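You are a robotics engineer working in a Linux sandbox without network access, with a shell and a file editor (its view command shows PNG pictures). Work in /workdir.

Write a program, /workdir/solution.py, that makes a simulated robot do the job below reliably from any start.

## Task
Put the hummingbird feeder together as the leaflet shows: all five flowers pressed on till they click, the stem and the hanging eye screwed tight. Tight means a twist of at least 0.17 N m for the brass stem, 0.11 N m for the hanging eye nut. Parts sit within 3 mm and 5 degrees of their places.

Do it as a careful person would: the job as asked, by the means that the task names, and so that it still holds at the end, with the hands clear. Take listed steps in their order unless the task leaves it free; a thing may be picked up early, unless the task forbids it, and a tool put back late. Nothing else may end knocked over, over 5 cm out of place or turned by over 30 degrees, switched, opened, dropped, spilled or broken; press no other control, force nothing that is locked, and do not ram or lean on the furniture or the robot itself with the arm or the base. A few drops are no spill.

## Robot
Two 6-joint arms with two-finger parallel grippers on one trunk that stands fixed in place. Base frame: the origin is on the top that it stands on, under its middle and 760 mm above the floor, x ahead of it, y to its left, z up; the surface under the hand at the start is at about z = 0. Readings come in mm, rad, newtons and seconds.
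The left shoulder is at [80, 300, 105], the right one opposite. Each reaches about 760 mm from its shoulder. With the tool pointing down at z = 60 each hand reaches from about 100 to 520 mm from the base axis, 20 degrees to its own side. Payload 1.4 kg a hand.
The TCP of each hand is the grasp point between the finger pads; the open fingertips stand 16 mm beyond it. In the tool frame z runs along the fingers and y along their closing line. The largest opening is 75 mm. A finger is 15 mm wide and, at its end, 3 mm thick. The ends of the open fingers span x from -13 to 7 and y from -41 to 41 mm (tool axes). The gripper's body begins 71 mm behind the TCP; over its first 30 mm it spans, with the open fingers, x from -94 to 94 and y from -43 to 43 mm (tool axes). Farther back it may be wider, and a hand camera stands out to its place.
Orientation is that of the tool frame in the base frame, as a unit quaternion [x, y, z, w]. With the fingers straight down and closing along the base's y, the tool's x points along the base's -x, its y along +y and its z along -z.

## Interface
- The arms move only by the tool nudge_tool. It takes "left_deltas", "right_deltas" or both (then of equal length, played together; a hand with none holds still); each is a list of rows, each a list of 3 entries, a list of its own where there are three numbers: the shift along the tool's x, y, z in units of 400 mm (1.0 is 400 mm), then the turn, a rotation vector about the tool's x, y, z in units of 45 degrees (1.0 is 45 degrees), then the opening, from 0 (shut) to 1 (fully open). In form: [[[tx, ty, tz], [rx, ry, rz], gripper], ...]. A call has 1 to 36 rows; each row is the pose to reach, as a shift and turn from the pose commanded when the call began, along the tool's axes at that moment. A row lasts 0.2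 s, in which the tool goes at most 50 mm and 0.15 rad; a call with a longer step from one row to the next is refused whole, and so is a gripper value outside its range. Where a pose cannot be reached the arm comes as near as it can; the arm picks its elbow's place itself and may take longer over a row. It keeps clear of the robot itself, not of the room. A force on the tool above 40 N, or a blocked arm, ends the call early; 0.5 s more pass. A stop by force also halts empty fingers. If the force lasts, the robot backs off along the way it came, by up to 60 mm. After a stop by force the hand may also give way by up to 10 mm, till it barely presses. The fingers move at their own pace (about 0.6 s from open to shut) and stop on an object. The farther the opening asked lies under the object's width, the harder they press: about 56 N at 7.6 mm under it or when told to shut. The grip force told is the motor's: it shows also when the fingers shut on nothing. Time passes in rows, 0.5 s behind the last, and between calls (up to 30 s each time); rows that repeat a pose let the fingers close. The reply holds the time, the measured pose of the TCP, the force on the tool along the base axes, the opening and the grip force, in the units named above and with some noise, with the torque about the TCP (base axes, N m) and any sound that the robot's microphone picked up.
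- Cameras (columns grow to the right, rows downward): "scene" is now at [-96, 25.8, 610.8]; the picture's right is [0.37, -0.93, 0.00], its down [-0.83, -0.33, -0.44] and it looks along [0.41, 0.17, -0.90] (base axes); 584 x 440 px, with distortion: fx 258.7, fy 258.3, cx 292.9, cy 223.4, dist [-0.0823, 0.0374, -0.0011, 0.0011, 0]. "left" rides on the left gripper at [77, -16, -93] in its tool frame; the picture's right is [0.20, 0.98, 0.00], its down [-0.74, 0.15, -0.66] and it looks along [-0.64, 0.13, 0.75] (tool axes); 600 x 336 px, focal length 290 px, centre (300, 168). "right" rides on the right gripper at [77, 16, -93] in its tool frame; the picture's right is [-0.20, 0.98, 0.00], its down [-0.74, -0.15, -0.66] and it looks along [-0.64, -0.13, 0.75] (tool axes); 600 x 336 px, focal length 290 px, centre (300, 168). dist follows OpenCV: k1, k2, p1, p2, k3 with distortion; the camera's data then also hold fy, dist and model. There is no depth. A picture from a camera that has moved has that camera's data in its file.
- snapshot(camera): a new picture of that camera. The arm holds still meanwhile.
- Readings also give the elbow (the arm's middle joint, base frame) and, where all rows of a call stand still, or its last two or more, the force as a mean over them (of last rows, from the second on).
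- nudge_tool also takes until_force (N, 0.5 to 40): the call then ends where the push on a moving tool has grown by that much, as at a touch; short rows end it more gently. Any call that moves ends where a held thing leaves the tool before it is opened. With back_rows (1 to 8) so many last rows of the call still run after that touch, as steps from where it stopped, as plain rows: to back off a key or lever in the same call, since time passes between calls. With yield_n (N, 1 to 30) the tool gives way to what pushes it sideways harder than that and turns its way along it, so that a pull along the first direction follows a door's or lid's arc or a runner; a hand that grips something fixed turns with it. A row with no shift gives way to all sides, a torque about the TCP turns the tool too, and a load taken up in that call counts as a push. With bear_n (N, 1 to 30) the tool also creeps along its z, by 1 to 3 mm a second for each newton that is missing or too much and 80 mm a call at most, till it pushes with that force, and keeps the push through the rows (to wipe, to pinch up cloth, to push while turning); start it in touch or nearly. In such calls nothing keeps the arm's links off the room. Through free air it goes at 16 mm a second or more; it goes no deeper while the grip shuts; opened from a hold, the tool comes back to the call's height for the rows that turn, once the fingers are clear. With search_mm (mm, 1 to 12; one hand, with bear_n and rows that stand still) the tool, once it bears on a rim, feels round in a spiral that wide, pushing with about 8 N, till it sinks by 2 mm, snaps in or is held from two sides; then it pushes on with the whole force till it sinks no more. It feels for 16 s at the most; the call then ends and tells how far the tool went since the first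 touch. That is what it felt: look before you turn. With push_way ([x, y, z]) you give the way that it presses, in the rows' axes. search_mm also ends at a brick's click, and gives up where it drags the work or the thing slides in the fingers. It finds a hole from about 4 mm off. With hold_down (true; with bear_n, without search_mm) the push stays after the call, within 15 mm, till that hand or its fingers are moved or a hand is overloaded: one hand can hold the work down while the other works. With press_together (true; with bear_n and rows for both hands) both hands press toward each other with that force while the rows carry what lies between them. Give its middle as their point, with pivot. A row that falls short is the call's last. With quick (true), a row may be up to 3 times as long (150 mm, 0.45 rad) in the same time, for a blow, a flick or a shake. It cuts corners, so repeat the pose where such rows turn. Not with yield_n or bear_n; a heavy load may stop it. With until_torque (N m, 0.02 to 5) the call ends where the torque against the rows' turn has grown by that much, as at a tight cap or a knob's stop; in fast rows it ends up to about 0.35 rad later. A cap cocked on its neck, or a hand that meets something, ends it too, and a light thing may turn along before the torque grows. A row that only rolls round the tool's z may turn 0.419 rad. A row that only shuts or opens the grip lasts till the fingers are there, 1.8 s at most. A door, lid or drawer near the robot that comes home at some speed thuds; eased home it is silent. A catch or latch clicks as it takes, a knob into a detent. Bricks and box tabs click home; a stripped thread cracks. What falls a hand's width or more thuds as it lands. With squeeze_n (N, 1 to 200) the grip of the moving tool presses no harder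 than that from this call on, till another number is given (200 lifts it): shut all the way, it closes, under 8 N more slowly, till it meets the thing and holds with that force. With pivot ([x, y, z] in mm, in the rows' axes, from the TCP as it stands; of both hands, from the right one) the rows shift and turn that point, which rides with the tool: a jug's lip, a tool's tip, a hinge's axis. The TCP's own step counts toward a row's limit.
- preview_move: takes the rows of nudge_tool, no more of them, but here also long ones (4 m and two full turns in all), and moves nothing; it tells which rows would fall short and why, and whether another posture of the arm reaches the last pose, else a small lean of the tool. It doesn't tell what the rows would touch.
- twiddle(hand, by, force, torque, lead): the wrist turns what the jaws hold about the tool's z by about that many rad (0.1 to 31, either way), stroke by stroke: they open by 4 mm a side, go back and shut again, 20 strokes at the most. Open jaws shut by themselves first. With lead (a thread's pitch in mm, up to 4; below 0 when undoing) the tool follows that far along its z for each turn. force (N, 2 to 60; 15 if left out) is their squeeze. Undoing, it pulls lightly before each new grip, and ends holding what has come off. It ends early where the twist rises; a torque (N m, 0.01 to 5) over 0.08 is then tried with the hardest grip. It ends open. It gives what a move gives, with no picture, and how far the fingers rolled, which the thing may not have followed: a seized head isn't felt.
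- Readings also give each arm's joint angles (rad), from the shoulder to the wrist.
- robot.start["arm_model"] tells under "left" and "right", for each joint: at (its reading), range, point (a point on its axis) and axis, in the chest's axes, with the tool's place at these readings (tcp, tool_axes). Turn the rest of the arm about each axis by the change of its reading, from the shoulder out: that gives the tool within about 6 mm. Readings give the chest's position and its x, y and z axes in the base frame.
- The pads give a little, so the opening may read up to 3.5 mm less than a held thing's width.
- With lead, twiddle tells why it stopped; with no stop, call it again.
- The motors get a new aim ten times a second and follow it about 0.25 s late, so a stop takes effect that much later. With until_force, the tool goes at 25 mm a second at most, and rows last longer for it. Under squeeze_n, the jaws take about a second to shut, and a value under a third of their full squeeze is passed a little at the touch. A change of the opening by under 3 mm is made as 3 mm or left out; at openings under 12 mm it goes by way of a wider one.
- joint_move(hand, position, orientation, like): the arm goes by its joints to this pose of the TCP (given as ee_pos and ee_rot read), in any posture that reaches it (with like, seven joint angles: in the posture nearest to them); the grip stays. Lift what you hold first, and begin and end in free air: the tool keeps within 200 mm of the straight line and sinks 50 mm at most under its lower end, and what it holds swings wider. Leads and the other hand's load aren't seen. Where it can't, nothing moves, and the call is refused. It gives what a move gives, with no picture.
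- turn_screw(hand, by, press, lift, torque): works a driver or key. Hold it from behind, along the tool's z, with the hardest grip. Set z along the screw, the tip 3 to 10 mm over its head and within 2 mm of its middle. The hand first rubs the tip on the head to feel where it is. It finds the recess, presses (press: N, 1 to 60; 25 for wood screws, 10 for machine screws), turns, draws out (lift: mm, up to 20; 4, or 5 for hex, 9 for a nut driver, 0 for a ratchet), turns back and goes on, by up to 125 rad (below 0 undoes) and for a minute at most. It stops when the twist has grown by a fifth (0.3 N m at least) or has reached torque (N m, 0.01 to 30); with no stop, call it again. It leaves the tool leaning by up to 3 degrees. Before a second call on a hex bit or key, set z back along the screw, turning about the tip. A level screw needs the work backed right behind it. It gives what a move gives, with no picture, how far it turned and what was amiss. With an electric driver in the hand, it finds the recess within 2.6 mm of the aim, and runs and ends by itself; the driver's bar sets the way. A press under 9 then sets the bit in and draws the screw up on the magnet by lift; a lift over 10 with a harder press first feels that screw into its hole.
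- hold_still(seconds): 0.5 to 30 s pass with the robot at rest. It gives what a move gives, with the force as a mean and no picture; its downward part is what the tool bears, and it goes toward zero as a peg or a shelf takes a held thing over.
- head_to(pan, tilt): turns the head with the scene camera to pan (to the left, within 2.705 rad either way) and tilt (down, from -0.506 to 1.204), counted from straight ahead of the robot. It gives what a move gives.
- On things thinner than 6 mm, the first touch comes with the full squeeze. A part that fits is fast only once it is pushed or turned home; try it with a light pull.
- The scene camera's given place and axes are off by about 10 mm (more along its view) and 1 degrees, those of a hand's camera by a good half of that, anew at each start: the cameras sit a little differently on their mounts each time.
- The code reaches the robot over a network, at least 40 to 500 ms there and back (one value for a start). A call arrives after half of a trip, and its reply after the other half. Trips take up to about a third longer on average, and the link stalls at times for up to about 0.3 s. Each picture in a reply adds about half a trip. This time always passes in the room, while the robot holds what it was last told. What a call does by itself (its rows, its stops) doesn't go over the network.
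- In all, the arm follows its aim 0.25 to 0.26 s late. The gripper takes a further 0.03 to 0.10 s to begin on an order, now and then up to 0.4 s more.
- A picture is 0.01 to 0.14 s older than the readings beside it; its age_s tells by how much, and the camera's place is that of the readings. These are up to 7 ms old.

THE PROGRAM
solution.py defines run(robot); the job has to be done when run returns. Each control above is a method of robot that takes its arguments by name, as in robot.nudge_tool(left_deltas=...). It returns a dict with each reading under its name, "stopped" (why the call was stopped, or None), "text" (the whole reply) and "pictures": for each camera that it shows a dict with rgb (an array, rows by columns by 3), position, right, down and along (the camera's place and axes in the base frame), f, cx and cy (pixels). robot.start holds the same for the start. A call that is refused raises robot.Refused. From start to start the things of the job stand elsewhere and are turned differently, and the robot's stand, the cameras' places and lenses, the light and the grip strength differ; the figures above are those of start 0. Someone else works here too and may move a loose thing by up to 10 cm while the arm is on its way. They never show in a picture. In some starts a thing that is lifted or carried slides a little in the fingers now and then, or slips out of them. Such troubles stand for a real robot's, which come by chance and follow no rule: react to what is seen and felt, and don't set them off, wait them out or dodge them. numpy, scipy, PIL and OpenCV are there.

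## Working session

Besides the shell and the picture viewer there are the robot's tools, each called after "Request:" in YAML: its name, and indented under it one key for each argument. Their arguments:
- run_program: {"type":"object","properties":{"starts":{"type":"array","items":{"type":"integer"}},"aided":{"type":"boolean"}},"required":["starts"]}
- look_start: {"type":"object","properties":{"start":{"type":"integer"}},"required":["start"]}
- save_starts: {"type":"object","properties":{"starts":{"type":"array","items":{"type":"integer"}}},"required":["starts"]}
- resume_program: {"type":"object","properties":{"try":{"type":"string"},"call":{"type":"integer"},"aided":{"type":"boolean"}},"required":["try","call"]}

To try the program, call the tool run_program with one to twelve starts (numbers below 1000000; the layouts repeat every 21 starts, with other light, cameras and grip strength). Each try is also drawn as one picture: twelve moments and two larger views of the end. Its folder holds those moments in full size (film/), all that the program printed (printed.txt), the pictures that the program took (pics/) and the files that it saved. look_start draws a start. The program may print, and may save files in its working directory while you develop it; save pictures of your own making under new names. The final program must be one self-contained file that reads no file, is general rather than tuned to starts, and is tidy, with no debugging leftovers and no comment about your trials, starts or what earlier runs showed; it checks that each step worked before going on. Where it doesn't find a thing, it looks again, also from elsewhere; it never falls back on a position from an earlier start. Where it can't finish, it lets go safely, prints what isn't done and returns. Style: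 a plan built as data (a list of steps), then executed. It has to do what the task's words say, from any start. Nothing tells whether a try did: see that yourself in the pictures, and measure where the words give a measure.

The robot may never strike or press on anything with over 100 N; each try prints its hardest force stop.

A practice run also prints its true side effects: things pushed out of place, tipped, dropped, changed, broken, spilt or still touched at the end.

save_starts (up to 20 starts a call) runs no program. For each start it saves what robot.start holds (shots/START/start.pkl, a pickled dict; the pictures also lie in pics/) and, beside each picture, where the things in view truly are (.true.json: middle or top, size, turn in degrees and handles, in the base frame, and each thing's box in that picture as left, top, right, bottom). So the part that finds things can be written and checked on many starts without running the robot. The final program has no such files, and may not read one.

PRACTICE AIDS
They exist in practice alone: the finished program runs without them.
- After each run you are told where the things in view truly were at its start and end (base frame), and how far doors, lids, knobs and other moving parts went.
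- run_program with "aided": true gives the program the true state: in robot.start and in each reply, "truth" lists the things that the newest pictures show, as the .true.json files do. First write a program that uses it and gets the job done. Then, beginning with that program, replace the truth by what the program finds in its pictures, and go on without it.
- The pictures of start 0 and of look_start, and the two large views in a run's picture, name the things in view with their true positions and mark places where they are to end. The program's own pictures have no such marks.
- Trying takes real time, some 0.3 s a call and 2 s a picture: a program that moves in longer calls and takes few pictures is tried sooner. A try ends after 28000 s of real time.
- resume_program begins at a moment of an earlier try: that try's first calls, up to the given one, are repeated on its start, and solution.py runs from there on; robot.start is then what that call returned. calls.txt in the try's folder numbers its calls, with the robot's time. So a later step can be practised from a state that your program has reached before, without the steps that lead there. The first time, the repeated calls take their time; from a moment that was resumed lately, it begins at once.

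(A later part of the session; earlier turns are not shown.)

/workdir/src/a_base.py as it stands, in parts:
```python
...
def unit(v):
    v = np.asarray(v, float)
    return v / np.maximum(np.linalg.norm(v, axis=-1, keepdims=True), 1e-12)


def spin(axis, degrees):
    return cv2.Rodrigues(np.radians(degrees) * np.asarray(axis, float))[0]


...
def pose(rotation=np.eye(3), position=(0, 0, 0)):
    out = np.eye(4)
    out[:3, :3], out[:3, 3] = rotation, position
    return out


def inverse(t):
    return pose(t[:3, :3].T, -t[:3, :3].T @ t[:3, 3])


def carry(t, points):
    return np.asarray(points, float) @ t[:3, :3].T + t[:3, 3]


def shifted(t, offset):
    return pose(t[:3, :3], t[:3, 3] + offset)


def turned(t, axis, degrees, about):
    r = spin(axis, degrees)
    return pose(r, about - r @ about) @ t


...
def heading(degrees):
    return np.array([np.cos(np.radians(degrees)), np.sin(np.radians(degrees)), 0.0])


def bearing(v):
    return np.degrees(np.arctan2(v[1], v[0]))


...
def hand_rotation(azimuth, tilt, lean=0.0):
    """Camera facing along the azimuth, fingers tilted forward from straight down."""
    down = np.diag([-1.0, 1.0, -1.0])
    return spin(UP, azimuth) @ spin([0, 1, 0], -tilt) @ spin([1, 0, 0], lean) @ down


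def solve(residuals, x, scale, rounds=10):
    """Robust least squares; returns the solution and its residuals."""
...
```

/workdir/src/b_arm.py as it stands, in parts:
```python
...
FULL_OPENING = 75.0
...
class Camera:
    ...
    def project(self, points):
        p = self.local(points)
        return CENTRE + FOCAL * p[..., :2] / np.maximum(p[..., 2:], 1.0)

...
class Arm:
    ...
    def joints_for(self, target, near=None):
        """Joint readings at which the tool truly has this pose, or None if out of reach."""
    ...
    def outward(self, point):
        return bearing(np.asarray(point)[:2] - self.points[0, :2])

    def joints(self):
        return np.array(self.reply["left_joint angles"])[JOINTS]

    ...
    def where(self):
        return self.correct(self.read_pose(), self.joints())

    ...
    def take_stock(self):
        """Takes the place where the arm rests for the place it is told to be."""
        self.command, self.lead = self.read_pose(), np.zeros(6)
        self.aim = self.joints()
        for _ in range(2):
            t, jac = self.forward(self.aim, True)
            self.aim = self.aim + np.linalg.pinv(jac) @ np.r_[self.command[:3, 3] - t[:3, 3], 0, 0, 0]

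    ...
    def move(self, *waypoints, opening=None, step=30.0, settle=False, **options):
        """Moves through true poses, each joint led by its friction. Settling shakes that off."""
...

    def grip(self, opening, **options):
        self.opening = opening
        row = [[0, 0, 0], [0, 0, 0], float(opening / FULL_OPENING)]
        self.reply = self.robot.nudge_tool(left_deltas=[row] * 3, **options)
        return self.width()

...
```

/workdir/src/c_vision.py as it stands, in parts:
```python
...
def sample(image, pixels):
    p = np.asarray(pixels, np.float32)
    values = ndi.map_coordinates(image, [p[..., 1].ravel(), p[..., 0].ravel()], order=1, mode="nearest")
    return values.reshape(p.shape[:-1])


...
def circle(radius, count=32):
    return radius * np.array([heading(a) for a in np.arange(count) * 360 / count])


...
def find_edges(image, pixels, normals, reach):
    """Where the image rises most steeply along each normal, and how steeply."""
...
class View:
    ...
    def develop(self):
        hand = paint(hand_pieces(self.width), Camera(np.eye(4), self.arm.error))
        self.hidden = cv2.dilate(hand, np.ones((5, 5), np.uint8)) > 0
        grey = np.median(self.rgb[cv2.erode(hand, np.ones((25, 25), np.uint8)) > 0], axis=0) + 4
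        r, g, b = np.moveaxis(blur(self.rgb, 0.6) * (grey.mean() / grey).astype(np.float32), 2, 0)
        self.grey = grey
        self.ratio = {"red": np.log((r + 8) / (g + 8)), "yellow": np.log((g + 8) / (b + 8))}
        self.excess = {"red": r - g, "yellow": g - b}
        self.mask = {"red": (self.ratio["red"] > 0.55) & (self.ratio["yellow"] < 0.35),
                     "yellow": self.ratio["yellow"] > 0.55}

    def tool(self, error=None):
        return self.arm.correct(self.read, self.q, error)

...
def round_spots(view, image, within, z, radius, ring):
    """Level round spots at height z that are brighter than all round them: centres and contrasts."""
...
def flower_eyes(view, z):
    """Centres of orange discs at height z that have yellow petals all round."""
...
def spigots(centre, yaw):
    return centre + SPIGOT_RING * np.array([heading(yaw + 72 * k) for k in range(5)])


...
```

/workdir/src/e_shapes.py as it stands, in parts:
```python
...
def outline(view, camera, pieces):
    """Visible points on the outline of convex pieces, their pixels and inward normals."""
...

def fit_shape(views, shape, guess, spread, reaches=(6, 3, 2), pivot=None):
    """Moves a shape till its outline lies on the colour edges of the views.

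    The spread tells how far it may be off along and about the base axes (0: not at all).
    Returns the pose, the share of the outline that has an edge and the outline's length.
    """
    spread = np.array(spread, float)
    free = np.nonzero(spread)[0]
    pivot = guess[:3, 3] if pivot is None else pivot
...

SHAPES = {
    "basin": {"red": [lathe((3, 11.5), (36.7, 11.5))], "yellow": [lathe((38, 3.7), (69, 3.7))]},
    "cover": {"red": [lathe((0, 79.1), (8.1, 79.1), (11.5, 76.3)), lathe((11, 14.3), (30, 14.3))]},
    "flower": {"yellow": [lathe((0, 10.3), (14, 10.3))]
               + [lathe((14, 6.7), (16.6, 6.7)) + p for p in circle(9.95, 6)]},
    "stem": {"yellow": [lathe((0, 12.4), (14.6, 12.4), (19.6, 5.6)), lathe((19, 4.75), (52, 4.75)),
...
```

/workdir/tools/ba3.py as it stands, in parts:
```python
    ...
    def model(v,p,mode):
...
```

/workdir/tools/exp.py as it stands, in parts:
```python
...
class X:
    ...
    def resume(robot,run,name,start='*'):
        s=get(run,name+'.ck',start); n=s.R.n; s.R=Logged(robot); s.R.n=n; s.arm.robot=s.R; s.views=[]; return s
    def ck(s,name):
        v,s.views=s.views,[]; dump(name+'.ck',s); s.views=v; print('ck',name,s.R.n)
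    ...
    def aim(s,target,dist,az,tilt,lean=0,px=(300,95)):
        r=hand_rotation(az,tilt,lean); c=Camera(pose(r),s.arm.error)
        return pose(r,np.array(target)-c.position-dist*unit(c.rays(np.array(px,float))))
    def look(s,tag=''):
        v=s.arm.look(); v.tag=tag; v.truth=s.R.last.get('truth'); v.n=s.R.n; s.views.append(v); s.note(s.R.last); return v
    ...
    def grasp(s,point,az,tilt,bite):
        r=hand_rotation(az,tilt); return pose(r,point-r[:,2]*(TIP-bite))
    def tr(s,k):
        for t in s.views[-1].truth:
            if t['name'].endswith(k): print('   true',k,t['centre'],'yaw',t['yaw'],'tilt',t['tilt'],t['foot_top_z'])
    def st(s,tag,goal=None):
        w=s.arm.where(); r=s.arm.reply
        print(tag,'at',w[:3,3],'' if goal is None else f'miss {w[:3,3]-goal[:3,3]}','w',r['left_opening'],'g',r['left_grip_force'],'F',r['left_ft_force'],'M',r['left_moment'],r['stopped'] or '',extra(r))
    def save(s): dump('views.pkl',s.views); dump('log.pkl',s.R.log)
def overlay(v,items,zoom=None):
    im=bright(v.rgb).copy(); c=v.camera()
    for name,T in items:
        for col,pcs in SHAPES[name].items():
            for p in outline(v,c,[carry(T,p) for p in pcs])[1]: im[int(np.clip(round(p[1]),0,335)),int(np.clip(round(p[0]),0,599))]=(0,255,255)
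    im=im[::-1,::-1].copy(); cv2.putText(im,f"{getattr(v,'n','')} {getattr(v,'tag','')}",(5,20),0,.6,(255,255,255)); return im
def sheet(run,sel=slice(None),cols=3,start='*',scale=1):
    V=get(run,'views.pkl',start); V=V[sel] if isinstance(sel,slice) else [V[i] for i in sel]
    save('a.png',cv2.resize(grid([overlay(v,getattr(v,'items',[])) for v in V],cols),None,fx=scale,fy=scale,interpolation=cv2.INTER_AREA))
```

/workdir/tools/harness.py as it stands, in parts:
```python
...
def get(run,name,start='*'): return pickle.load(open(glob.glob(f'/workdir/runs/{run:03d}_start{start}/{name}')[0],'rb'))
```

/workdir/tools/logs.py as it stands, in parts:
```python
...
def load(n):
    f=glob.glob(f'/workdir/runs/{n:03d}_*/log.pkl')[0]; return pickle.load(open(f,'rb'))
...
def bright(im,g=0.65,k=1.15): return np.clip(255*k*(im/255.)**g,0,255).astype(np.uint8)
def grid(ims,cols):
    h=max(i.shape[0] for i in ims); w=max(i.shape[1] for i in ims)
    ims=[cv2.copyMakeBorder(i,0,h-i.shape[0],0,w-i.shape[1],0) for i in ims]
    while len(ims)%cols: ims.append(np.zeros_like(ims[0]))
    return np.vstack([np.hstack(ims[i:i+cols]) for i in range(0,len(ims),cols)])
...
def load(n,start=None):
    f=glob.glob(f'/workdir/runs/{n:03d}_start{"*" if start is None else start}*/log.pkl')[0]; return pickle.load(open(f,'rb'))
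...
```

View /workdir/start0/pics/000_scene.png

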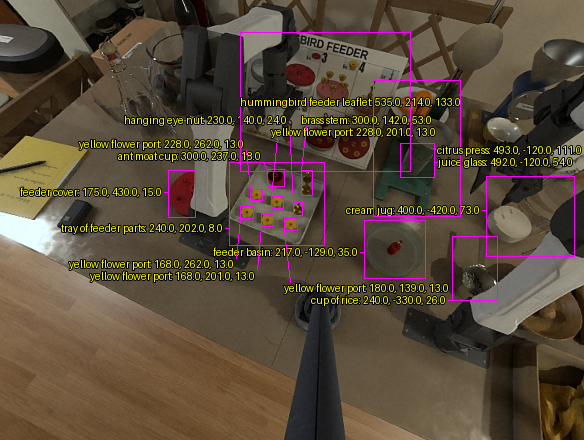

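```bash
cd /workdir; cat > /tmp/t.py <<'E'
import sys; sys.path.insert(0,'/workdir/tools')
from exp import *
x=get(16,'turned.ck'); arm=x.arm; print(arm.limits, arm.points[0]); 
for err in (np.zeros(12),arm.error):
  arm.error=err
  for z in (120,140,150,160,170,180,190):
    row=[]
    for r in range(120,520,25):
        p=np.r_[arm.points[0,:2]+r*heading(-60)[:2],z]
        t=next((t for t in range(0,40) if arm.joints_for(pose(hand_rotation(-60,t),p)) is not None),99); row.append(t)
    print(z,row)
print(list(range(120,520,25)))
E
python /tmp/t.py
cat > solution.py <<'E'
import sys; sys.path.insert(0,'/workdir/tools')
from exp import *
def run(robot):
    x=X.resume(robot,16,'turned'); x.arm.take_stock()
    try: main(x)
    finally: x.save()
def main(x):
    arm=x.arm; c=x.d['c']*[1,1,0]; azw=arm.outward(c)
    arm.grip(55); w=arm.where(); c=np.array([196.,-22,0])
    T=x.grasp(c+(64+57.5)*UP,azw,0,12)
    arm.move(*[turned(w,UP,b,c) for b in (-30,-60)],shifted(T,0*UP),settle=True)
    for it in range(3):
        v=x.look('stem'); S,sup,n=fit_shape([v],SHAPES['stem'],pose(np.eye(3),c+64*UP),[4,4,2,0,0,0],(10,5,2)); v.items=[('stem',S)]; print(S[:3,3],sup,n,'collar in tool',carry(inverse(v.tool())@S,57.5*UP)); x.tr('stem')
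        c=S[:3,3]*[1,1,0]; T=x.grasp(c+(64+57.5)*UP,azw,0,12)
        if it<2: arm.move(T,settle=True)
    x.st('at',T); x.ck('ready')
    for k in range(4):
        arm.reply=x.R.twiddle(hand='left',by=12,force=15,torque=0.25,lead=1.25); x.st('tw',T); print(arm.reply['text'][-400:] if k==0 else '', arm.joints())
        v=x.look('tw'); x.tr('stem'); x.tr('basin'); x.tr('cover')
E
```

```text
[[-2.58  3.02]
 [-1.54  2.06]
 [ 0.03  3.05]
 [-1.54  1.54]
 [ 0.03  3.11]
 [-2.06  2.06]] [ 59.9 300.1  64.1]
120 [0, 0, 0, 0, 0, 0, 0, 0, 0, 0, 0, 2, 5, 9, 13, 18]
140 [0, 0, 0, 0, 0, 0, 0, 0, 0, 0, 2, 5, 8, 12, 16, 20]
150 [0, 0, 0, 0, 0, 0, 0, 0, 0, 2, 4, 7, 10, 13, 17, 22]
160 [5, 0, 0, 0, 0, 0, 0, 0, 2, 4, 6, 9, 12, 15, 19, 23]
170 [9, 4, 2, 0, 0, 0, 1, 2, 4, 6, 8, 10, 13, 16, 20, 24]
180 [13, 8, 5, 3, 3, 3, 3, 4, 6, 7, 10, 12, 15, 18, 22, 26]
190 [17, 12, 8, 6, 5, 5, 6, 6, 8, 9, 11, 14, 16, 20, 23, 27]
120 [0, 0, 0, 0, 0, 0, 0, 0, 0, 0, 0, 2, 5, 9, 13, 17]
140 [0, 0, 0, 0, 0, 0, 0, 0, 0, 0, 3, 5, 8, 12, 16, 20]
150 [0, 0, 0, 0, 0, 0, 0, 0, 0, 2, 4, 7, 10, 13, 17, 21]
160 [5, 1, 0, 0, 0, 0, 0, 0, 2, 4, 6, 9, 12, 15, 19, 23]
170 [9, 5, 2, 0, 0, 0, 1, 2, 4, 6, 8, 10, 13, 16, 20, 24]
180 [13, 8, 5, 3, 3, 3, 3, 4, 6, 8, 10, 12, 15, 18, 22, 26]
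190 [17, 12, 9, 7, 6, 5, 6, 7, 8, 10, 11, 14, 16, 20, 23, 27]
[120, 145, 170, 195, 220, 245, 270, 295, 320, 345, 370, 395, 420, 445, 470, 495]
```

Request:
resume_program:
  try: "016_start7"
  call: 184
  aided: true

```text
start 7: the program ran to its end; ended at 456 s after 15 calls; force stops 0; side effects: hf stem is still touched; picture: runs/017_start7/film.png
truly, at the start (base frame, mm): feeder basin middle [344.0, -86.0, 35.0], turned -89.0 degrees; feeder cover middle [321.0, 417.0, 15.0], turned -97.0 degrees; ant moat cup middle [400.0, 237.0, 18.0], turned -90.0 degrees; yellow flower port middle [268.0, 262.0, 13.0], turned 0.0 degrees; yellow flower port middle [268.0, 201.0, 13.0], turned 0.0 degrees; yellow flower port middle [268.0, 140.0, 13.0], turned 0.0 degrees; yellow flower port middle [328.0, 262.0, 13.0], turned 0.0 degrees; yellow flower port middle [328.0, 201.0, 13.0], turned 0.0 degrees; brass stem middle [400.0, 142.0, 53.0], turned 0.0 degrees; hanging eye nut middle [330.0, 140.0, 24.0], turned 0.0 degrees; cup of rice middle [340.0, -330.0, 26.0], turned 0.0 degrees; tray of feeder parts middle [340.0, 202.0, 8.0], turned -90.0 degrees; cream jug middle [500.0, -420.0, 73.0], turned -160.0 degrees; hummingbird feeder leaflet middle [589.0, 190.0, 133.0], turned -97.0 degrees; walnut middle [298.0, -459.0, 23.0], turned -150.0 degrees; walnut middle [334.0, -480.0, 23.0], turned 90.0 degrees
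truly, at the end (base frame, mm): feeder cover middle [200.0, -18.0, 43.0], turned 151.0 degrees; yellow flower port middle [150.0, -9.0, 49.0], turned -72.0 degrees; yellow flower port middle [176.0, -63.0, 50.0], turned -66.0 degrees; yellow flower port middle [235.0, -55.0, 49.0], turned -51.0 degrees; yellow flower port middle [246.0, 3.0, 50.0], turned -74.0 degrees; brass stem middle [201.0, -19.0, 112.0], turned 19.0 degrees; hanging eye nut middle [330.0, 140.0, 24.0], turned 0.0 degrees; cup of rice middle [340.0, -330.0, 26.0], turned 0.0 degrees; cream jug middle [500.0, -420.0, 73.0], turned -160.0 degrees; walnut middle [298.0, -459.0, 23.0], turned -150.0 degrees; walnut middle [334.0, -480.0, 23.0], turned 90.0 degrees; nut bowl middle [310.0, -480.0, 21.0], turned 0.0 degrees; juice glass middle [592.0, -120.0, 54.0], turned -90.0 degrees; tray of feeder parts middle [340.0, 202.0, 8.0], turned -90.0 degrees; citrus press middle [593.0, -120.0, 111.0], turned -90.0 degrees; nutcracker middle [385.0, -650.0, 39.0], turned -90.0 degrees
2439 205 collar in tool [-14.    -2.1    2.64]
   true stem [196.0, -17.0, 113.0] yaw 115.0 tilt 0 [64.0, 162.0]
[200.03 -24.41  63.77] 0.08411214953271028 214 collar in tool [-0.96  2.21  1.25]
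   true stem [196.0, -17.0, 113.0] yaw 115.0 tilt 0 [64.0, 162.0]
[199.59 -24.09  64.05] 0.07547169811320754 212 collar in tool [-0.83  0.13  2.22]
   true stem [196.0, -17.0, 113.0] yaw 115.0 tilt 0 [64.0, 162.0]
at at [199.97 -24.02 124.13] miss [0.37 0.06 0.03] w 54.7 g 0.1 F [0.9, -1.3, -0.2] M [0.03, 0.04, -0.01]  
ck ready 191
tw at [187.27 -12.03 117.85] miss [-12.33  12.06  -6.25] w 0.0 g 19.6 F [-0.2, 0.2, -2.0] M [-0.01, -0.02, 0.05] the grip shut on nothing fingers rolled: 1.745 | strokes: 2 | stopped: the grip shut on nothing
n force: [0.11, 0.07, 0.2]
right_moment: [-0.02, 0.03, 0.02]
right_opening: 74.9
right_grip_force: 0.1
right_joint angles: [0.01, 0.459, 0.0, 1.286, 1.428, 1.564, 0.0]
right_elbow: [197.1, -299.1, 341.8]
chest position: [-0.1, 0.1, 105.0]
chest axes: [[1.0, 0.0, 0.0], [0.0, 1.0, 0.0], [0.0, 0.0, 1.0]]
head pan, tilt: [0.412, 0.911]
fingers rolled: 1.745
strokes: 2
stopped: the grip shut on nothing [ 1.29  0.2   1.64  1.35  1.54 -1.96]
   true stem [201.0, -19.0, 112.0] yaw 19.0 tilt 0 [63.0, 161.0]
   true cover [200.0, -18.0, 43.0] yaw 151.0 tilt 0 [28.0, 58.0]
tw at [187.27 -12.03 117.85] miss [-12.33  12.06  -6.25] w 0.0 g 20.0 F [-0.9, 0.1, -1.0] M [-0.01, -0.04, 0.03] the jaws are shut, and hold nothing fingers rolled: 0.0 | strokes: 0 | stopped: the jaws are shut, and hold nothing
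 [ 1.29  0.2   1.64  1.35  1.54 -1.96]
   true stem [201.0, -19.0, 112.0] yaw 19.0 tilt 0 [63.0, 161.0]
   true cover [200.0, -18.0, 43.0] yaw 151.0 tilt 0 [28.0, 58.0]
tw at [187.26 -12.13 117.95] miss [-12.33  11.96  -6.15] w 0.0 g 19.9 F [0.7, 1.2, -0.9] M [-0.03, -0.03, 0.03] the jaws are shut, and hold nothing fingers rolled: 0.0 | strokes: 0 | stopped: the jaws are shut, and hold nothing
 [ 1.29  0.2   1.64  1.35  1.54 -1.96]
   true stem [201.0, -19.0, 112.0] yaw 19.0 tilt 0 [63.0, 161.0]
   true cover [200.0, -18.0, 43.0] yaw 151.0 tilt 0 [28.0, 58.0]
tw at [187.26 -12.13 117.95] miss [-12.33  11.96  -6.15] w 0.0 g 19.9 F [-0.8, 0.9, -0.2] M [-0.02, -0.01, 0.0] the jaws are shut, and hold nothing fingers rolled: 0.0 | strokes: 0 | stopped: the jaws are shut, and hold nothing
 [ 1.29  0.2   1.64  1.35  1.54 -1.96]
   true stem [201.0, -19.0, 112.0] yaw 19.0 tilt 0 [63.0, 161.0]
   true cover [200.0, -18.0, 43.0] yaw 151.0 tilt 0 [28.0, 58.0]
```

```bash
cd /workdir; python -c "
import sys; sys.path.insert(0,'tools')
from exp import *
sheet(17,[0,2,3,4],2)"
```

```text
(no output)
```

View /workdir/view/a.png

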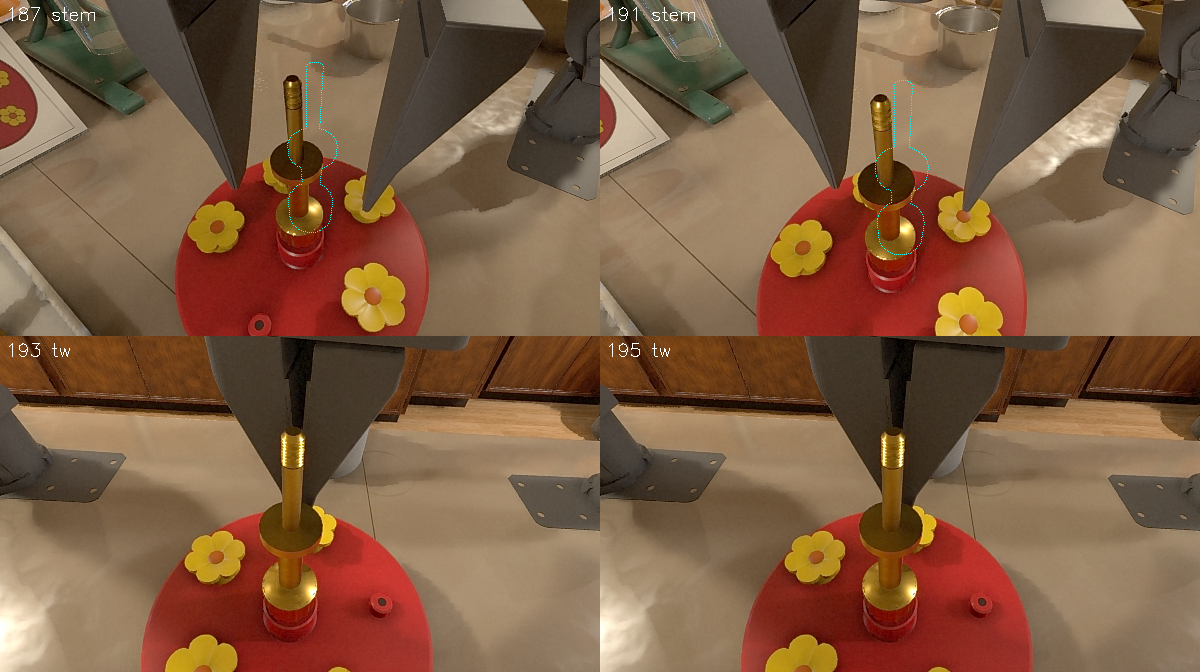

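```bash
cd /workdir; cat >> tools/exp.py <<'E'
def ring_of(P,R=51.):
    best=None
    for a in P:
        for b in P:
            for apart in (72,144):
                ch=np.linalg.norm(b-a)
                if abs(ch/(2*R*np.sin(np.radians(apart/2)))-1)>0.1: continue
                c=(a+b)/2+np.cross(UP,b-a)/2/np.tan(np.radians(apart/2)); yaw=bearing(a-c)
                g=np.linalg.norm(spigots(c,yaw)[:,None]-P,axis=2); hit=g.min(1)<4
                if best is None or hit.sum()>best[0]: best=(hit.sum(),P[g.argmin(1)[hit]],np.nonzero(hit)[0])
    n,dots,idx=best; model=spigots(np.zeros(3),0)[idx]; a,b=model-model.mean(0),dots-dots.mean(0)
    yaw=bearing([(a*b).sum(),np.cross(a,b)[:,2].sum()]); return dots.mean(0)-spin(UP,yaw)@model.mean(0),yaw,n
E
cat > solution.py <<'E'
import sys; sys.path.insert(0,'/workdir/tools')
from exp import *
def run(robot):
    x=X.resume(robot,17,'ready'); x.arm.take_stock()
    try: main(x)
    finally: x.save()
def main(x):
    arm=x.arm; c=x.d['c']*[1,1,0]; azw=arm.outward(c)
    for it in range(3):
        v=x.look('stem'); c,yaw,n=ring_of(flower_eyes(v,54.5)); c=c*[1,1,0]; v.items=[('stem',pose(np.eye(3),c+64*UP))]; print(c,n,'collar in tool',carry(inverse(v.tool()),c+121.5*UP)); x.tr('stem')
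        T=x.grasp(c+(64+57.5)*UP,azw,0,14)
        if it<2: arm.move(T,settle=True)
    x.st('at',T); x.ck('ready')
    for k in range(4):
        arm.reply=x.R.twiddle(hand='left',by=12,force=15,torque=0.25,lead=1.25); x.st('tw',T); print(arm.joints(),arm.reply['time'])
        v=x.look('tw'); x.tr('stem'); x.tr('basin'); x.tr('cover'); x.ck(f'tw{k}')
E
```

```text
(no output)
```

Request:
resume_program:
  try: "017_start7"
  call: 191
  aided: true

```text
start 7: the program crashed; ended at 426 s after 1 calls; force stops 0; side effects: none; picture: runs/018_start7/film.png
truly, at the start (base frame, mm): feeder basin middle [344.0, -86.0, 35.0], turned -89.0 degrees; feeder cover middle [321.0, 417.0, 15.0], turned -97.0 degrees; ant moat cup middle [400.0, 237.0, 18.0], turned -90.0 degrees; yellow flower port middle [268.0, 262.0, 13.0], turned 0.0 degrees; yellow flower port middle [268.0, 201.0, 13.0], turned 0.0 degrees; yellow flower port middle [268.0, 140.0, 13.0], turned 0.0 degrees; yellow flower port middle [328.0, 262.0, 13.0], turned 0.0 degrees; yellow flower port middle [328.0, 201.0, 13.0], turned 0.0 degrees; brass stem middle [400.0, 142.0, 53.0], turned 0.0 degrees; hanging eye nut middle [330.0, 140.0, 24.0], turned 0.0 degrees; cup of rice middle [340.0, -330.0, 26.0], turned 0.0 degrees; tray of feeder parts middle [340.0, 202.0, 8.0], turned -90.0 degrees; cream jug middle [500.0, -420.0, 73.0], turned -160.0 degrees; hummingbird feeder leaflet middle [589.0, 190.0, 133.0], turned -97.0 degrees; walnut middle [298.0, -459.0, 23.0], turned -150.0 degrees; walnut middle [334.0, -480.0, 23.0], turned 90.0 degrees
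truly, at the end (base frame, mm): feeder cover middle [196.0, -16.0, 43.0], turned 155.0 degrees; yellow flower port middle [146.0, -10.0, 49.0], turned -69.0 degrees; yellow flower port middle [174.0, -62.0, 50.0], turned -63.0 degrees; yellow flower port middle [233.0, -51.0, 49.0], turned -47.0 degrees; yellow flower port middle [241.0, 8.0, 50.0], turned -70.0 degrees; yellow flower port middle [328.0, 201.0, 13.0], turned 0.0 degrees; brass stem middle [196.0, -17.0, 113.0], turned 115.0 degrees; hanging eye nut middle [330.0, 140.0, 24.0], turned 0.0 degrees; cup of rice middle [340.0, -330.0, 26.0], turned 0.0 degrees; cream jug middle [500.0, -420.0, 73.0], turned -160.0 degrees; walnut middle [298.0, -459.0, 23.0], turned -150.0 degrees; walnut middle [334.0, -480.0, 23.0], turned 90.0 degrees; nut bowl middle [310.0, -480.0, 21.0], turned 0.0 degrees; juice glass middle [592.0, -120.0, 54.0], turned -90.0 degrees; tray of feeder parts middle [340.0, 202.0, 8.0], turned -90.0 degrees; citrus press middle [593.0, -120.0, 111.0], turned -90.0 degrees
Traceback (most recent call last):
  File "solution.py", line 5, in run
    try: main(x)
         ~~~~^^^
  File "solution.py", line 10, in main
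    v=x.look('stem'); c,yaw,n=ring_of(flower_eyes(v,54.5)); c=c*[1,1,0]; v.items=[('stem',pose(np.eye(3),c+64*UP))]; print(c,n,'collar in tool',carry(inverse(v.tool()),c+121.5*UP)); x.tr('stem')
                              ~~~~~~~^^^^^^^^^^^^^^^^^^^^^
  File "/workdir/tools/exp.py", line 62, in ring_of
    n,dots,idx=best; model=spigots(np.zeros(3),0)[idx]; a,b=model-model.mean(0),dots-dots.mean(0)
    ^^^^^^^^^^
TypeError: cannot unpack non-iterable NoneType object
```

```bash
cd /workdir; cat > /tmp/t.py <<'E'
import sys; sys.path.insert(0,'/workdir/tools')
from exp import *
V=get(17,'views.pkl'); ims=[]
for v in (V[2],V[3]):
    print(v.grey); c,k=round_spots(v,v.ratio['red'],ndi.binary_fill_holes(v.mask['yellow']),54.5,4.4,7.5); print(c[:8],k[:8], flower_eyes(v,54.5))
    f=lambda a,lo,hi: np.dstack([np.clip((a-lo)/(hi-lo)*255,0,255).astype(np.uint8)]*3)[::-1,::-1][:,150:450]
    ims+=[v.rgb[::-1,::-1][:,150:450],f(v.ratio['red'],-0.2,1.6),f(v.ratio['yellow'],-0.3,1.6),f(v.excess['yellow'],-10,80)]
save('a.png',grid(ims,4))
E
python /tmp/t.py
```

```text
[36. 28. 22.]
[[ 244.07   11.39   54.5 ]
 [ 260.63   15.67   54.5 ]
 [ 293.32 -129.1    54.5 ]
 [ 209.76  -27.45   54.5 ]
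 [ 257.49  -89.03   54.5 ]
 [ 231.66  -47.11   54.5 ]
 [ 278.77 -116.68   54.5 ]
 [ 250.22  -79.52   54.5 ]] [0.54 0.27 0.17 0.08 0.02 0.02 0.02 0.01] [[244.07  11.39  54.5 ]]
[31. 24. 16.]
[[ 177.76  -59.78   54.5 ]
 [  -9.59 -282.39   54.5 ]
 [  22.01 -176.11   54.5 ]
 [ -10.42 -225.35   54.5 ]
 [ -16.64  273.25   54.5 ]
 [ -10.14 -190.81   54.5 ]
 [  -9.59 -114.67   54.5 ]
 [ -15.38 -126.47   54.5 ]] [0.53 0.04 0.02 0.02 0.01 0.01 0.01 0.01] [[177.76 -59.78  54.5 ]]
```

View /workdir/view/a.png

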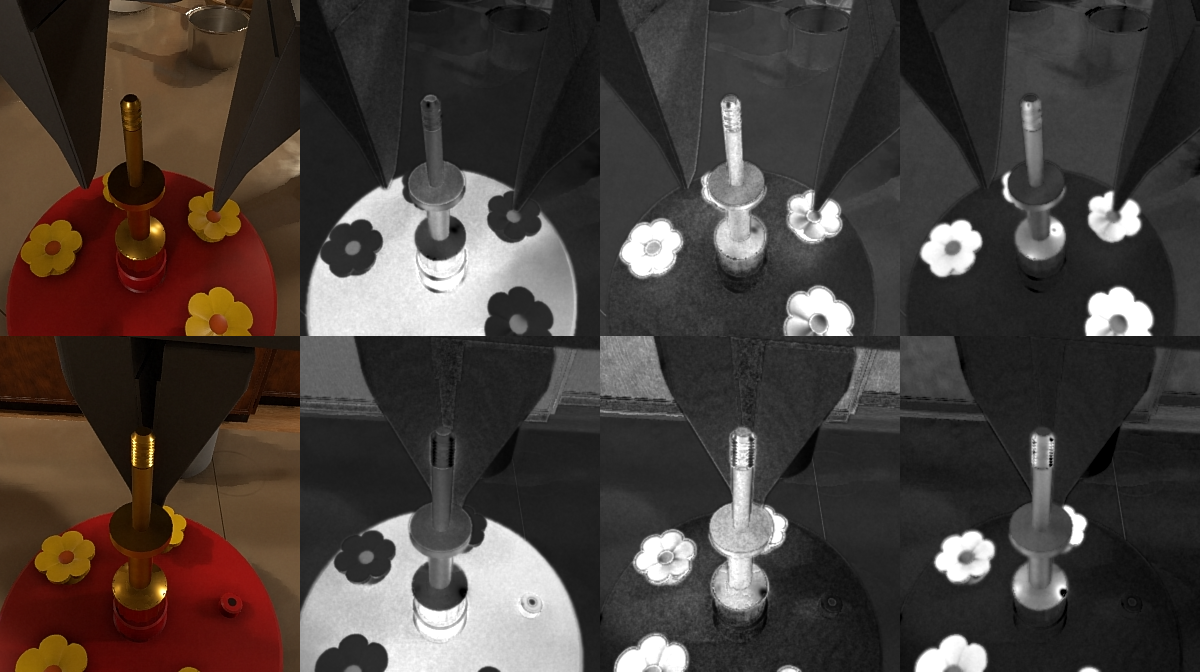

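```bash
cd /workdir; python - <<'E'
s=open('src/e_shapes.py').read()
a=s.index('def fit_shape'); b=s.index('SHAPES = {')
new='''def colour_edges(view, colour, pixels, normals, reach):
    """Where the colour sets in along each normal, and whether it does so clearly."""
    rough, rise = find_edges(view.ratio[colour], pixels, normals, reach)
    t = np.arange(-3, 3.01, 0.5)
    line = rough[:, None] + normals[:, None] * t[None, :, None]
    profile = np.stack([sample(channel, line) for channel in view.channels], -1)
    level = np.einsum("ntc,nc->nt", profile, unit(profile[:, -3] - profile[:, 2]))
    weight = np.maximum(np.diff(level, axis=1)[:, 2:-2], 0) ** 3 + 1e-9
    edges = rough + normals * (weight @ (t[2:-3] + 0.25) / weight.sum(1))[:, None]
    return edges, (rise > 0.04) & (sample(view.ratio[colour], edges + 1.5 * normals) > 0.3)


def slide_shape(views, shape, guess, reach, ways=np.eye(3)[:2]):
    """Shifts a shape over a grid, to where its colour is most plainly inside its outline."""
    steps = np.linspace(-reach, reach, 2 * int(min(reach, 16)) + 1)
    grid = np.stack(np.meshgrid(*[steps] * len(ways)), -1).reshape(-1, len(ways)) @ ways
    score = -1e-3 * np.linalg.norm(grid, axis=1)
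    for view in views:
        camera = view.camera()
        for colour, pieces in shape.items():
            points, _, normals = (a[::2] for a in outline(view, camera, [carry(guess, p) for p in pieces]))
            pixels = camera.project(points + grid[:, None])
            inner, outer = (sample(view.ratio[colour], pixels + gap * normals) for gap in (2.5, -2.5))
            score = score + np.clip(inner - outer, -0.2, 0.4).sum(1)
    return shifted(guess, grid[score.argmax()])


def fit_shape(views, shape, guess, spread, reaches=(4, 2, 2), pivot=None):
    """Moves a shape till its outline lies on the colour edges of the views.

    The spread tells how far it may be off along and about the base axes (0: not at all).
    Returns the pose, the share of the outline that has an edge and the outline's length.
    """
    spread = np.array(spread, float)
    free = np.nonzero(spread)[0]
    pivot = guess[:3, 3] if pivot is None else pivot
    cameras = [view.camera() for view in views]

    def change(x):
        full = np.zeros(6)
        full[free] = x
        return shifted(turned(np.eye(4), full[3:], 1, pivot), full[:3])

    x, total = np.zeros(len(free)), 0
    for reach in reaches:
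        now, found, total = change(x), [], 0
        for view, camera in zip(views, cameras):
            for colour, pieces in shape.items():
                points, pixels, normals = outline(view, camera, [carry(now @ guess, p) for p in pieces])
                if len(points):
                    edges, good = colour_edges(view, colour, pixels, normals, reach)
                    found.append((camera, carry(inverse(now), points[good]), edges[good], normals[good]))
                    total += len(points)
        if sum(len(f[1]) for f in found) < 8:
            return guess, 0.0, total

        def residuals(x):
            t = change(x)
            misses = [((c.project(carry(t, p)) - e) * n).sum(1) for c, p, e, n in found]
            return np.concatenate(misses + [1.5 * x / spread[free]])

        x, r = solve(residuals, x, 0.25 * reach + 0.1, 5)
    return change(x) @ guess, (np.abs(r[:-len(x)]) < 1.0).sum() / total, total


'''
open('src/e_shapes.py','w').write(s[:a]+new+s[b:])
s=open('src/c_vision.py').read()
s=s.replace('''        self.excess = {"red": r - g, "yellow": g - b}\n''','''        self.channels = r, g, b\n''')
open('src/c_vision.py','w').write(s)
E
cat > /tmp/t.py <<'E'
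import sys; sys.path.insert(0,'/workdir/tools')
from exp import *
V=get(17,'views.pkl'); ims=[]
for v in V[:4]:
    v.develop(); t=time.time(); S=slide_shape([v],SHAPES['stem'],pose(np.eye(3),[196,-22,64]),12); S,sup,n=fit_shape([v],SHAPES['stem'],S,[3,3,2,0,0,0]); print(S[:3,3],sup,n,time.time()-t, [t['centre'] for t in v.truth if 'stem' in t['name']])
    ims.append(overlay(v,[('stem',S)])[:,150:450])
for v in get(16,'views.pkl')[1:5]:
    v.develop(); S=v.items[0][1]; S,sup,n=fit_shape([v],SHAPES['stem'],S,[3,3,2,3,3,0]); print(S[:3,3],S[:3,2],sup,n,[t['centre'] for t in v.truth if 'stem' in t['name']])
    ims.append(overlay(v,[('stem',S)])[:,150:450])
save('a.png',grid(ims,4))
E
python /tmp/t.py
```

```text
[199.43 -11.92  66.22] 0.5023696682464455 211 0.015601873397827148 [[196.0, -17.0, 113.0]]
[198.79 -11.57  67.44] 0.5223214285714286 224 0.016529321670532227 [[196.0, -17.0, 113.0]]
[198.89 -12.04  66.59] 0.4541284403669725 218 0.01599431037902832 [[196.0, -17.0, 113.0]]
[206.   -14.66  66.76] 0.43243243243243246 148 0.01248311996459961 [[201.0, -19.0, 112.0]]
[402.62 146.83   4.01] [-0.01  0.01  1.  ] 0.869281045751634 153 [[400.0, 142.0, 53.0]]
[192.7  -13.98  75.44] [0.05 0.03 1.  ] 0.8097826086956522 184 [[192.0, -17.0, 122.0]]
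[193.67 -10.33  75.83] [0.05 0.03 1.  ] 0.8 185 [[194.0, -13.0, 122.0]]
[193.72 -10.91  75.23] [0.05 0.02 1.  ] 0.8054054054054054 185 [[194.0, -14.0, 121.0]]
```

View /workdir/view/a.png

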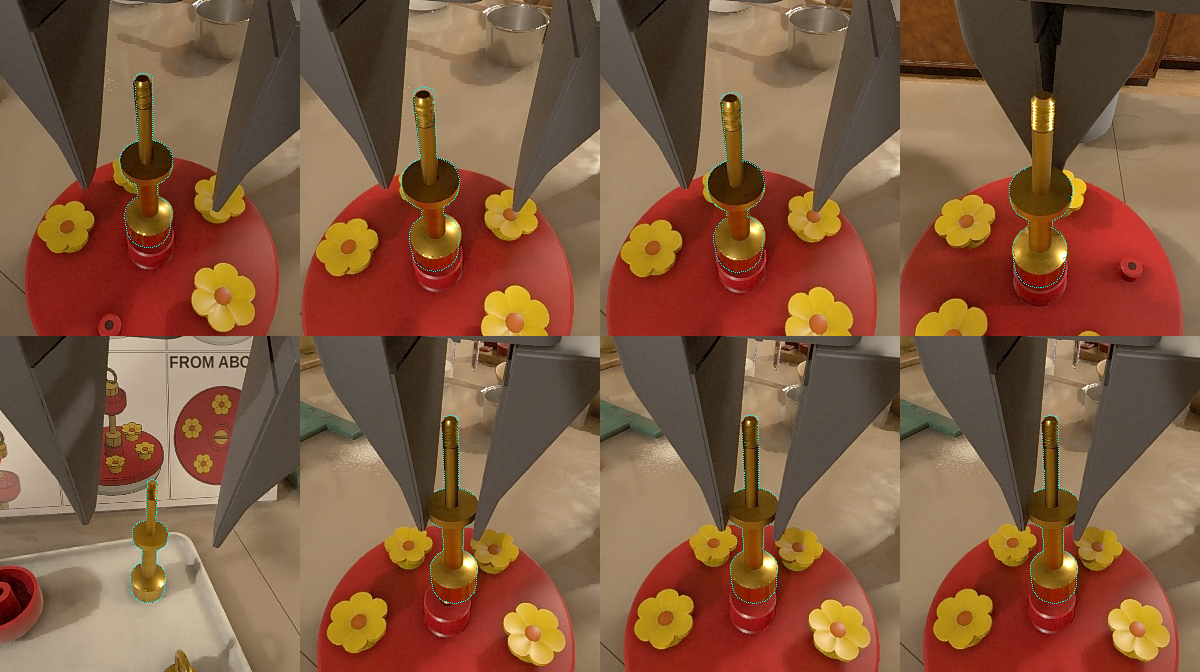

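```bash
cd /workdir; cat >> tools/exp.py <<'E'
def zoom(v,items,k=4,pad=8,edges=True):
    c=v.camera(); P=[];E=[]
    for name,T in items:
        for col,pcs in SHAPES[name].items():
            _,p,n=outline(v,c,[carry(T,q) for q in pcs]); P.append(p)
            if len(p): e,g=colour_edges(v,col,p,n,2); E.append(e[g])
    P=np.concatenate(P); lo=np.maximum(P.min(0)-pad,0).astype(int); hi=np.minimum(P.max(0)+pad,[599,335]).astype(int)
    im=cv2.resize(bright(v.rgb,0.55,1.3)[lo[1]:hi[1]+1,lo[0]:hi[0]+1],None,fx=k,fy=k,interpolation=cv2.INTER_CUBIC)
    for pts,col in ((P,(0,255,255)),)+(((np.concatenate(E),(0,0,255)),) if edges else ()):
        for p in pts: cv2.circle(im,tuple(int(a) for a in (p-lo+.5)*k),1,col,-1)
    return im[::-1,::-1].copy()
E
cat > /tmp/t.py <<'E'
import sys; sys.path.insert(0,'/workdir/tools')
from exp import *
V=get(17,'views.pkl'); ims=[]
for v in (V[1],V[3]):
    v.develop(); S=slide_shape([v],SHAPES['stem'],pose(np.eye(3),[196,-22,64]),12); S,sup,n=fit_shape([v],SHAPES['stem'],S,[3,3,0,0,0,0]); print(S[:3,3],sup); ims.append(zoom(v,[('stem',S)]))
for v in get(16,'views.pkl')[1:3]:
    v.develop(); S=v.items[0][1]; S,sup,n=fit_shape([v],SHAPES['stem'],S,[3,3,0,3,3,0]); print(S[:3,3],sup); ims.append(zoom(v,[('stem',S)]))
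save('a.png',grid(ims,4))
E
python /tmp/t.py
```

```text
[200.18 -13.18  64.  ] 0.4418604651162791
[204.32 -14.79  64.  ] 0.3197278911564626
[402.63 146.82   4.  ] 0.869281045751634
[193.54 -15.58  72.25] 0.6486486486486487
```

View /workdir/view/a.png

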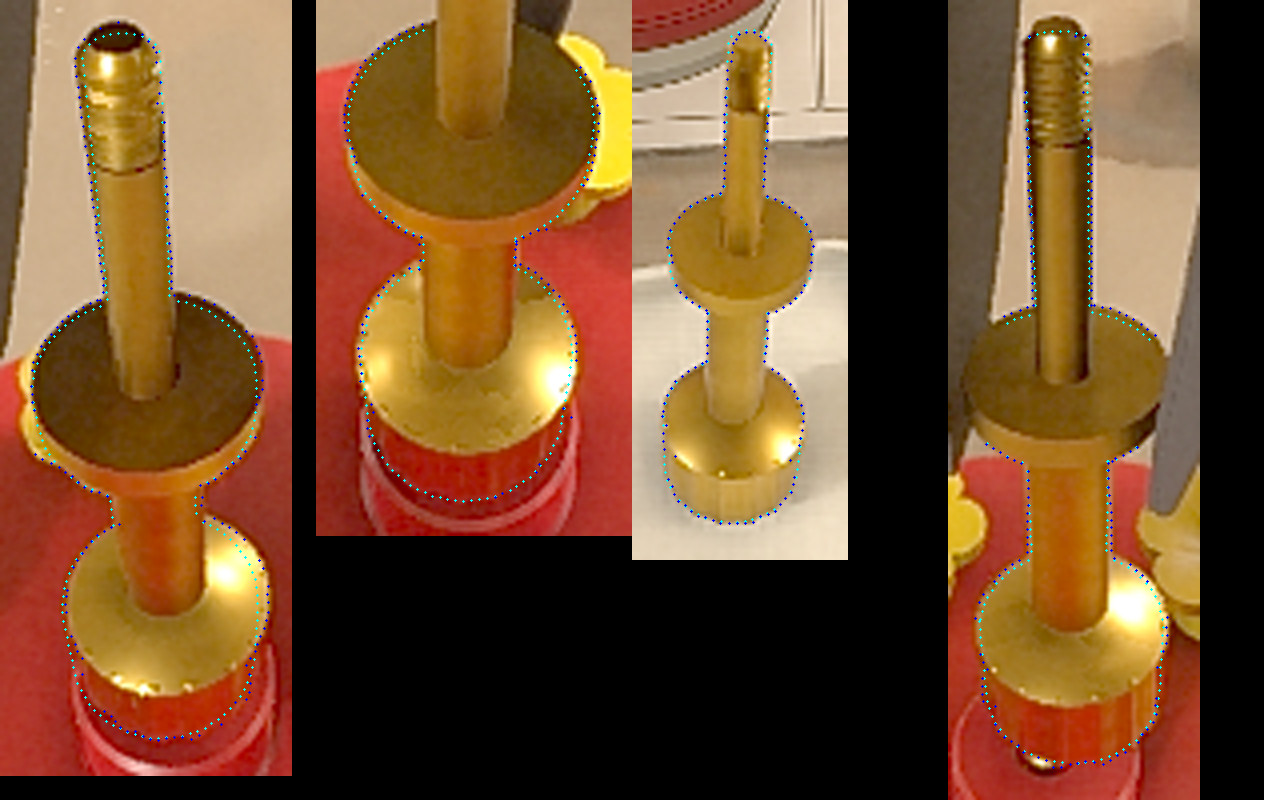

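```bash
cd /workdir; grep -l search_mm runs/*/solution.py; grep -h "search_mm" runs/*/solution.py | cut -c1-250; python - <<'E'
import json,glob
for t in json.load(open(glob.glob('/workdir/shots/7/pics/*scene*.true.json')[0])):
    if isinstance(t,dict) and any(k in t['name'] for k in ('feeder','stem','nut','moat','flower')): print({k:v for k,v in t.items() if k!='box'})
E
cat > solution.py <<'E'
import sys; sys.path.insert(0,'/workdir/tools')
from exp import *
def run(robot):
    x=X.resume(robot,17,'ready'); x.arm.take_stock()
    try: main(x)
    finally: x.save()
def main(x):
    arm=x.arm; c=np.array([199,-13,0.]); azw=arm.outward(c)
    for it in range(3):
        v=x.look('stem'); S=slide_shape([v],SHAPES['stem'],pose(np.eye(3),c+65*UP),12); S,sup,n=fit_shape([v],SHAPES['stem'],S,[3,3,2,0,0,0]); c=S[:3,3]*[1,1,0]; v.items=[('stem',S)]; print(S[:3,3],n,'collar in tool',carry(inverse(v.tool())@S,57.5*UP)); x.tr('stem')
        T=x.grasp(S[:3,3]+57.5*UP,azw,0,14)
        if it<2: arm.move(T,settle=True)
    x.st('at',T); x.ck('ready')
    for k in range(4):
        arm.reply=x.R.twiddle(hand='left',by=12,force=15,torque=0.25,lead=1.25); x.st('tw',T); print(arm.joints(),arm.reply['time'])
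        v=x.look('tw'); x.tr('stem'); x.tr('basin'); x.tr('cover'); x.ck(f'tw{k}')
E
```

```text
(no output)
```

Request:
resume_program:
  try: "017_start7"
  call: 191
  aided: true

```text
start 7: the program ran to its end; ended at 543 s after 13 calls; force stops 0; side effects: hf stem is still touched; picture: runs/019_start7/film.png
truly, at the start (base frame, mm): feeder basin middle [344.0, -86.0, 35.0], turned -89.0 degrees; feeder cover middle [321.0, 417.0, 15.0], turned -97.0 degrees; ant moat cup middle [400.0, 237.0, 18.0], turned -90.0 degrees; yellow flower port middle [268.0, 262.0, 13.0], turned 0.0 degrees; yellow flower port middle [268.0, 201.0, 13.0], turned 0.0 degrees; yellow flower port middle [268.0, 140.0, 13.0], turned 0.0 degrees; yellow flower port middle [328.0, 262.0, 13.0], turned 0.0 degrees; yellow flower port middle [328.0, 201.0, 13.0], turned 0.0 degrees; brass stem middle [400.0, 142.0, 53.0], turned 0.0 degrees; hanging eye nut middle [330.0, 140.0, 24.0], turned 0.0 degrees; cup of rice middle [340.0, -330.0, 26.0], turned 0.0 degrees; tray of feeder parts middle [340.0, 202.0, 8.0], turned -90.0 degrees; cream jug middle [500.0, -420.0, 73.0], turned -160.0 degrees; hummingbird feeder leaflet middle [589.0, 190.0, 133.0], turned -97.0 degrees; walnut middle [298.0, -459.0, 23.0], turned -150.0 degrees; walnut middle [334.0, -480.0, 23.0], turned 90.0 degrees
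truly, at the end (base frame, mm): feeder cover middle [197.0, -19.0, 43.0], turned 153.0 degrees; yellow flower port middle [146.0, -10.0, 49.0], turned -71.0 degrees; yellow flower port middle [173.0, -64.0, 50.0], turned -65.0 degrees; yellow flower port middle [233.0, -55.0, 49.0], turned -49.0 degrees; yellow flower port middle [242.0, 4.0, 50.0], turned -72.0 degrees; brass stem middle [197.0, -19.0, 112.0], turned 16.0 degrees; cup of rice middle [340.0, -330.0, 26.0], turned 0.0 degrees; cream jug middle [500.0, -420.0, 73.0], turned -160.0 degrees; walnut middle [298.0, -459.0, 23.0], turned -150.0 degrees; walnut middle [334.0, -480.0, 23.0], turned 90.0 degrees; nut bowl middle [310.0, -480.0, 21.0], turned 0.0 degrees; juice glass middle [592.0, -120.0, 54.0], turned -90.0 degrees; tray of feeder parts middle [340.0, 202.0, 8.0], turned -90.0 degrees; citrus press middle [593.0, -120.0, 111.0], turned -90.0 degrees; nutcracker middle [385.0, -650.0, 39.0], turned -90.0 degrees; butter churn middle [681.0, -578.0, 127.0], turned -90.0 degrees
[199.   -11.84  66.62] 218 collar in tool [10.74  4.17 -0.51]
   true stem [196.0, -17.0, 113.0] yaw 115.0 tilt 0 [64.0, 162.0]
[199.17 -11.92  66.78] 214 collar in tool [-1.45  0.44  1.1 ]
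   true stem [196.0, -17.0, 113.0] yaw 115.0 tilt 0 [64.0, 162.0]
[199.76 -12.92  65.61] 215 collar in tool [-1.08  0.5   2.47]
   true stem [196.0, -17.0, 113.0] yaw 115.0 tilt 0 [64.0, 162.0]
at at [199.56 -12.73 126.11] miss [-0.2   0.19  2.4 ] w 54.7 g 0.1 F [-1.0, -0.9, 0.0] M [-0.04, -0.02, 0.01]  
ck ready 196
tw at [195.72 -12.76 115.76] miss [-4.04  0.16 -7.95] w 20.1 g 12.7 F [0.5, 2.8, -1.4] M [-0.1, 0.02, -0.02] the arm has no room for the strokes fingers rolled: 1.798 | strokes: 5 | stopped: the arm has no room for the strokes
[ 1.28  0.18  1.67  1.32  1.56 -2.05] 475.9
   true stem [197.0, -17.0, 112.0] yaw 17.0 tilt 0 [63.0, 161.0]
   true cover [197.0, -16.0, 43.0] yaw 153.0 tilt 0 [28.0, 58.0]
ck tw0 198
tw at [193.99 -12.15 109.91] miss [ -5.77   0.77 -13.81] w 19.4 g 12.9 F [0.9, 0.1, -0.4] M [-0.02, 0.08, 0.0] the arm has no room for the strokes fingers rolled: 0.052 | strokes: 3 | stopped: the arm has no room for the strokes
[ 1.28  0.19  1.68  1.31  1.56 -2.05] 498.2
   true stem [197.0, -17.0, 112.0] yaw 17.0 tilt 0 [63.0, 161.0]
   true cover [197.0, -16.0, 43.0] yaw 153.0 tilt 0 [28.0, 58.0]
ck tw1 200
tw at [192.33 -11.89 104.36] miss [ -7.43   1.03 -19.35] w 18.2 g 11.2 F [0.8, 0.5, 0.9] M [-0.05, 0.09, -0.02] the arm has no room for the strokes fingers rolled: 0.052 | strokes: 3 | stopped: the arm has no room for the strokes
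[ 1.29  0.2   1.69  1.3   1.57 -2.05] 520.5
   true stem [197.0, -17.0, 112.0] yaw 16.0 tilt 0 [63.0, 161.0]
   true cover [197.0, -17.0, 43.0] yaw 153.0 tilt 0 [28.0, 58.0]
ck tw2 202
tw at [189.36 -12.34 100.89] miss [-10.4    0.58 -22.82] w 16.0 g 10.0 F [2.4, -1.4, 0.4] M [-0.01, 0.1, 0.07] the arm has no room for the strokes fingers rolled: 0.052 | strokes: 3 | stopped: the arm has no room for the strokes
[ 1.3   0.2   1.71  1.28  1.56 -2.05] 542.7
   true stem [197.0, -19.0, 112.0] yaw 16.0 tilt 0 [63.0, 161.0]
   true cover [197.0, -19.0, 43.0] yaw 153.0 tilt 0 [28.0, 58.0]
ck tw3 204
```

```bash
cd /workdir; python - <<'E'
s=open('src/b_arm.py').read()
s=s.replace('''    def grip(self, opening''','''    def roll(self, angle, step=0.4, **options):
        """Turns the last joint alone, clockwise from behind, by this many rad. Returns how far it went."""
        count, before = int(np.ceil(abs(angle) / step)), self.joints()[5]
        rows = [[[0, 0, 0], [0, 0, float(a / (np.pi / 4))], float(self.opening / FULL_OPENING)]
                for a in np.linspace(0, angle, count + 1)[1:]]
        self.reply = self.robot.nudge_tool(left_deltas=rows + rows[-1:], **options)
        if self.reply["stopped"]:
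            self.take_stock()
        else:
            self.command = self.command @ pose(spin(UP, np.degrees(angle)))
            self.aim = self.aim - angle * np.eye(6)[5]
        return before - self.joints()[5]

    def grip(self, opening''')
open('src/b_arm.py','w').write(s)
E
cat > solution.py <<'E'
import sys; sys.path.insert(0,'/workdir/tools')
from exp import *
def run(robot):
    x=X.resume(robot,19,'ready')
    try: main(x)
    finally: x.save()
def main(x):
    arm=x.arm; T=arm.where(); arm.grip(36)
    for k in range(13):
        arm.roll(arm.aim[5]-1.85); arm.grip(0,squeeze_n=30); 
        if k<2: x.st(f'shut',T)
        a=arm.roll(3.7,step=0.3,until_torque=0.25); x.st(f'{k} rolled {a:.2f} lag {arm.joints()[5]-arm.aim[5]:.3f}',T)
        arm.grip(34); v=x.look('tw'); x.tr('stem'); x.tr('cover'); x.ck(f's{k}')
E
```

```text
(no output)
```

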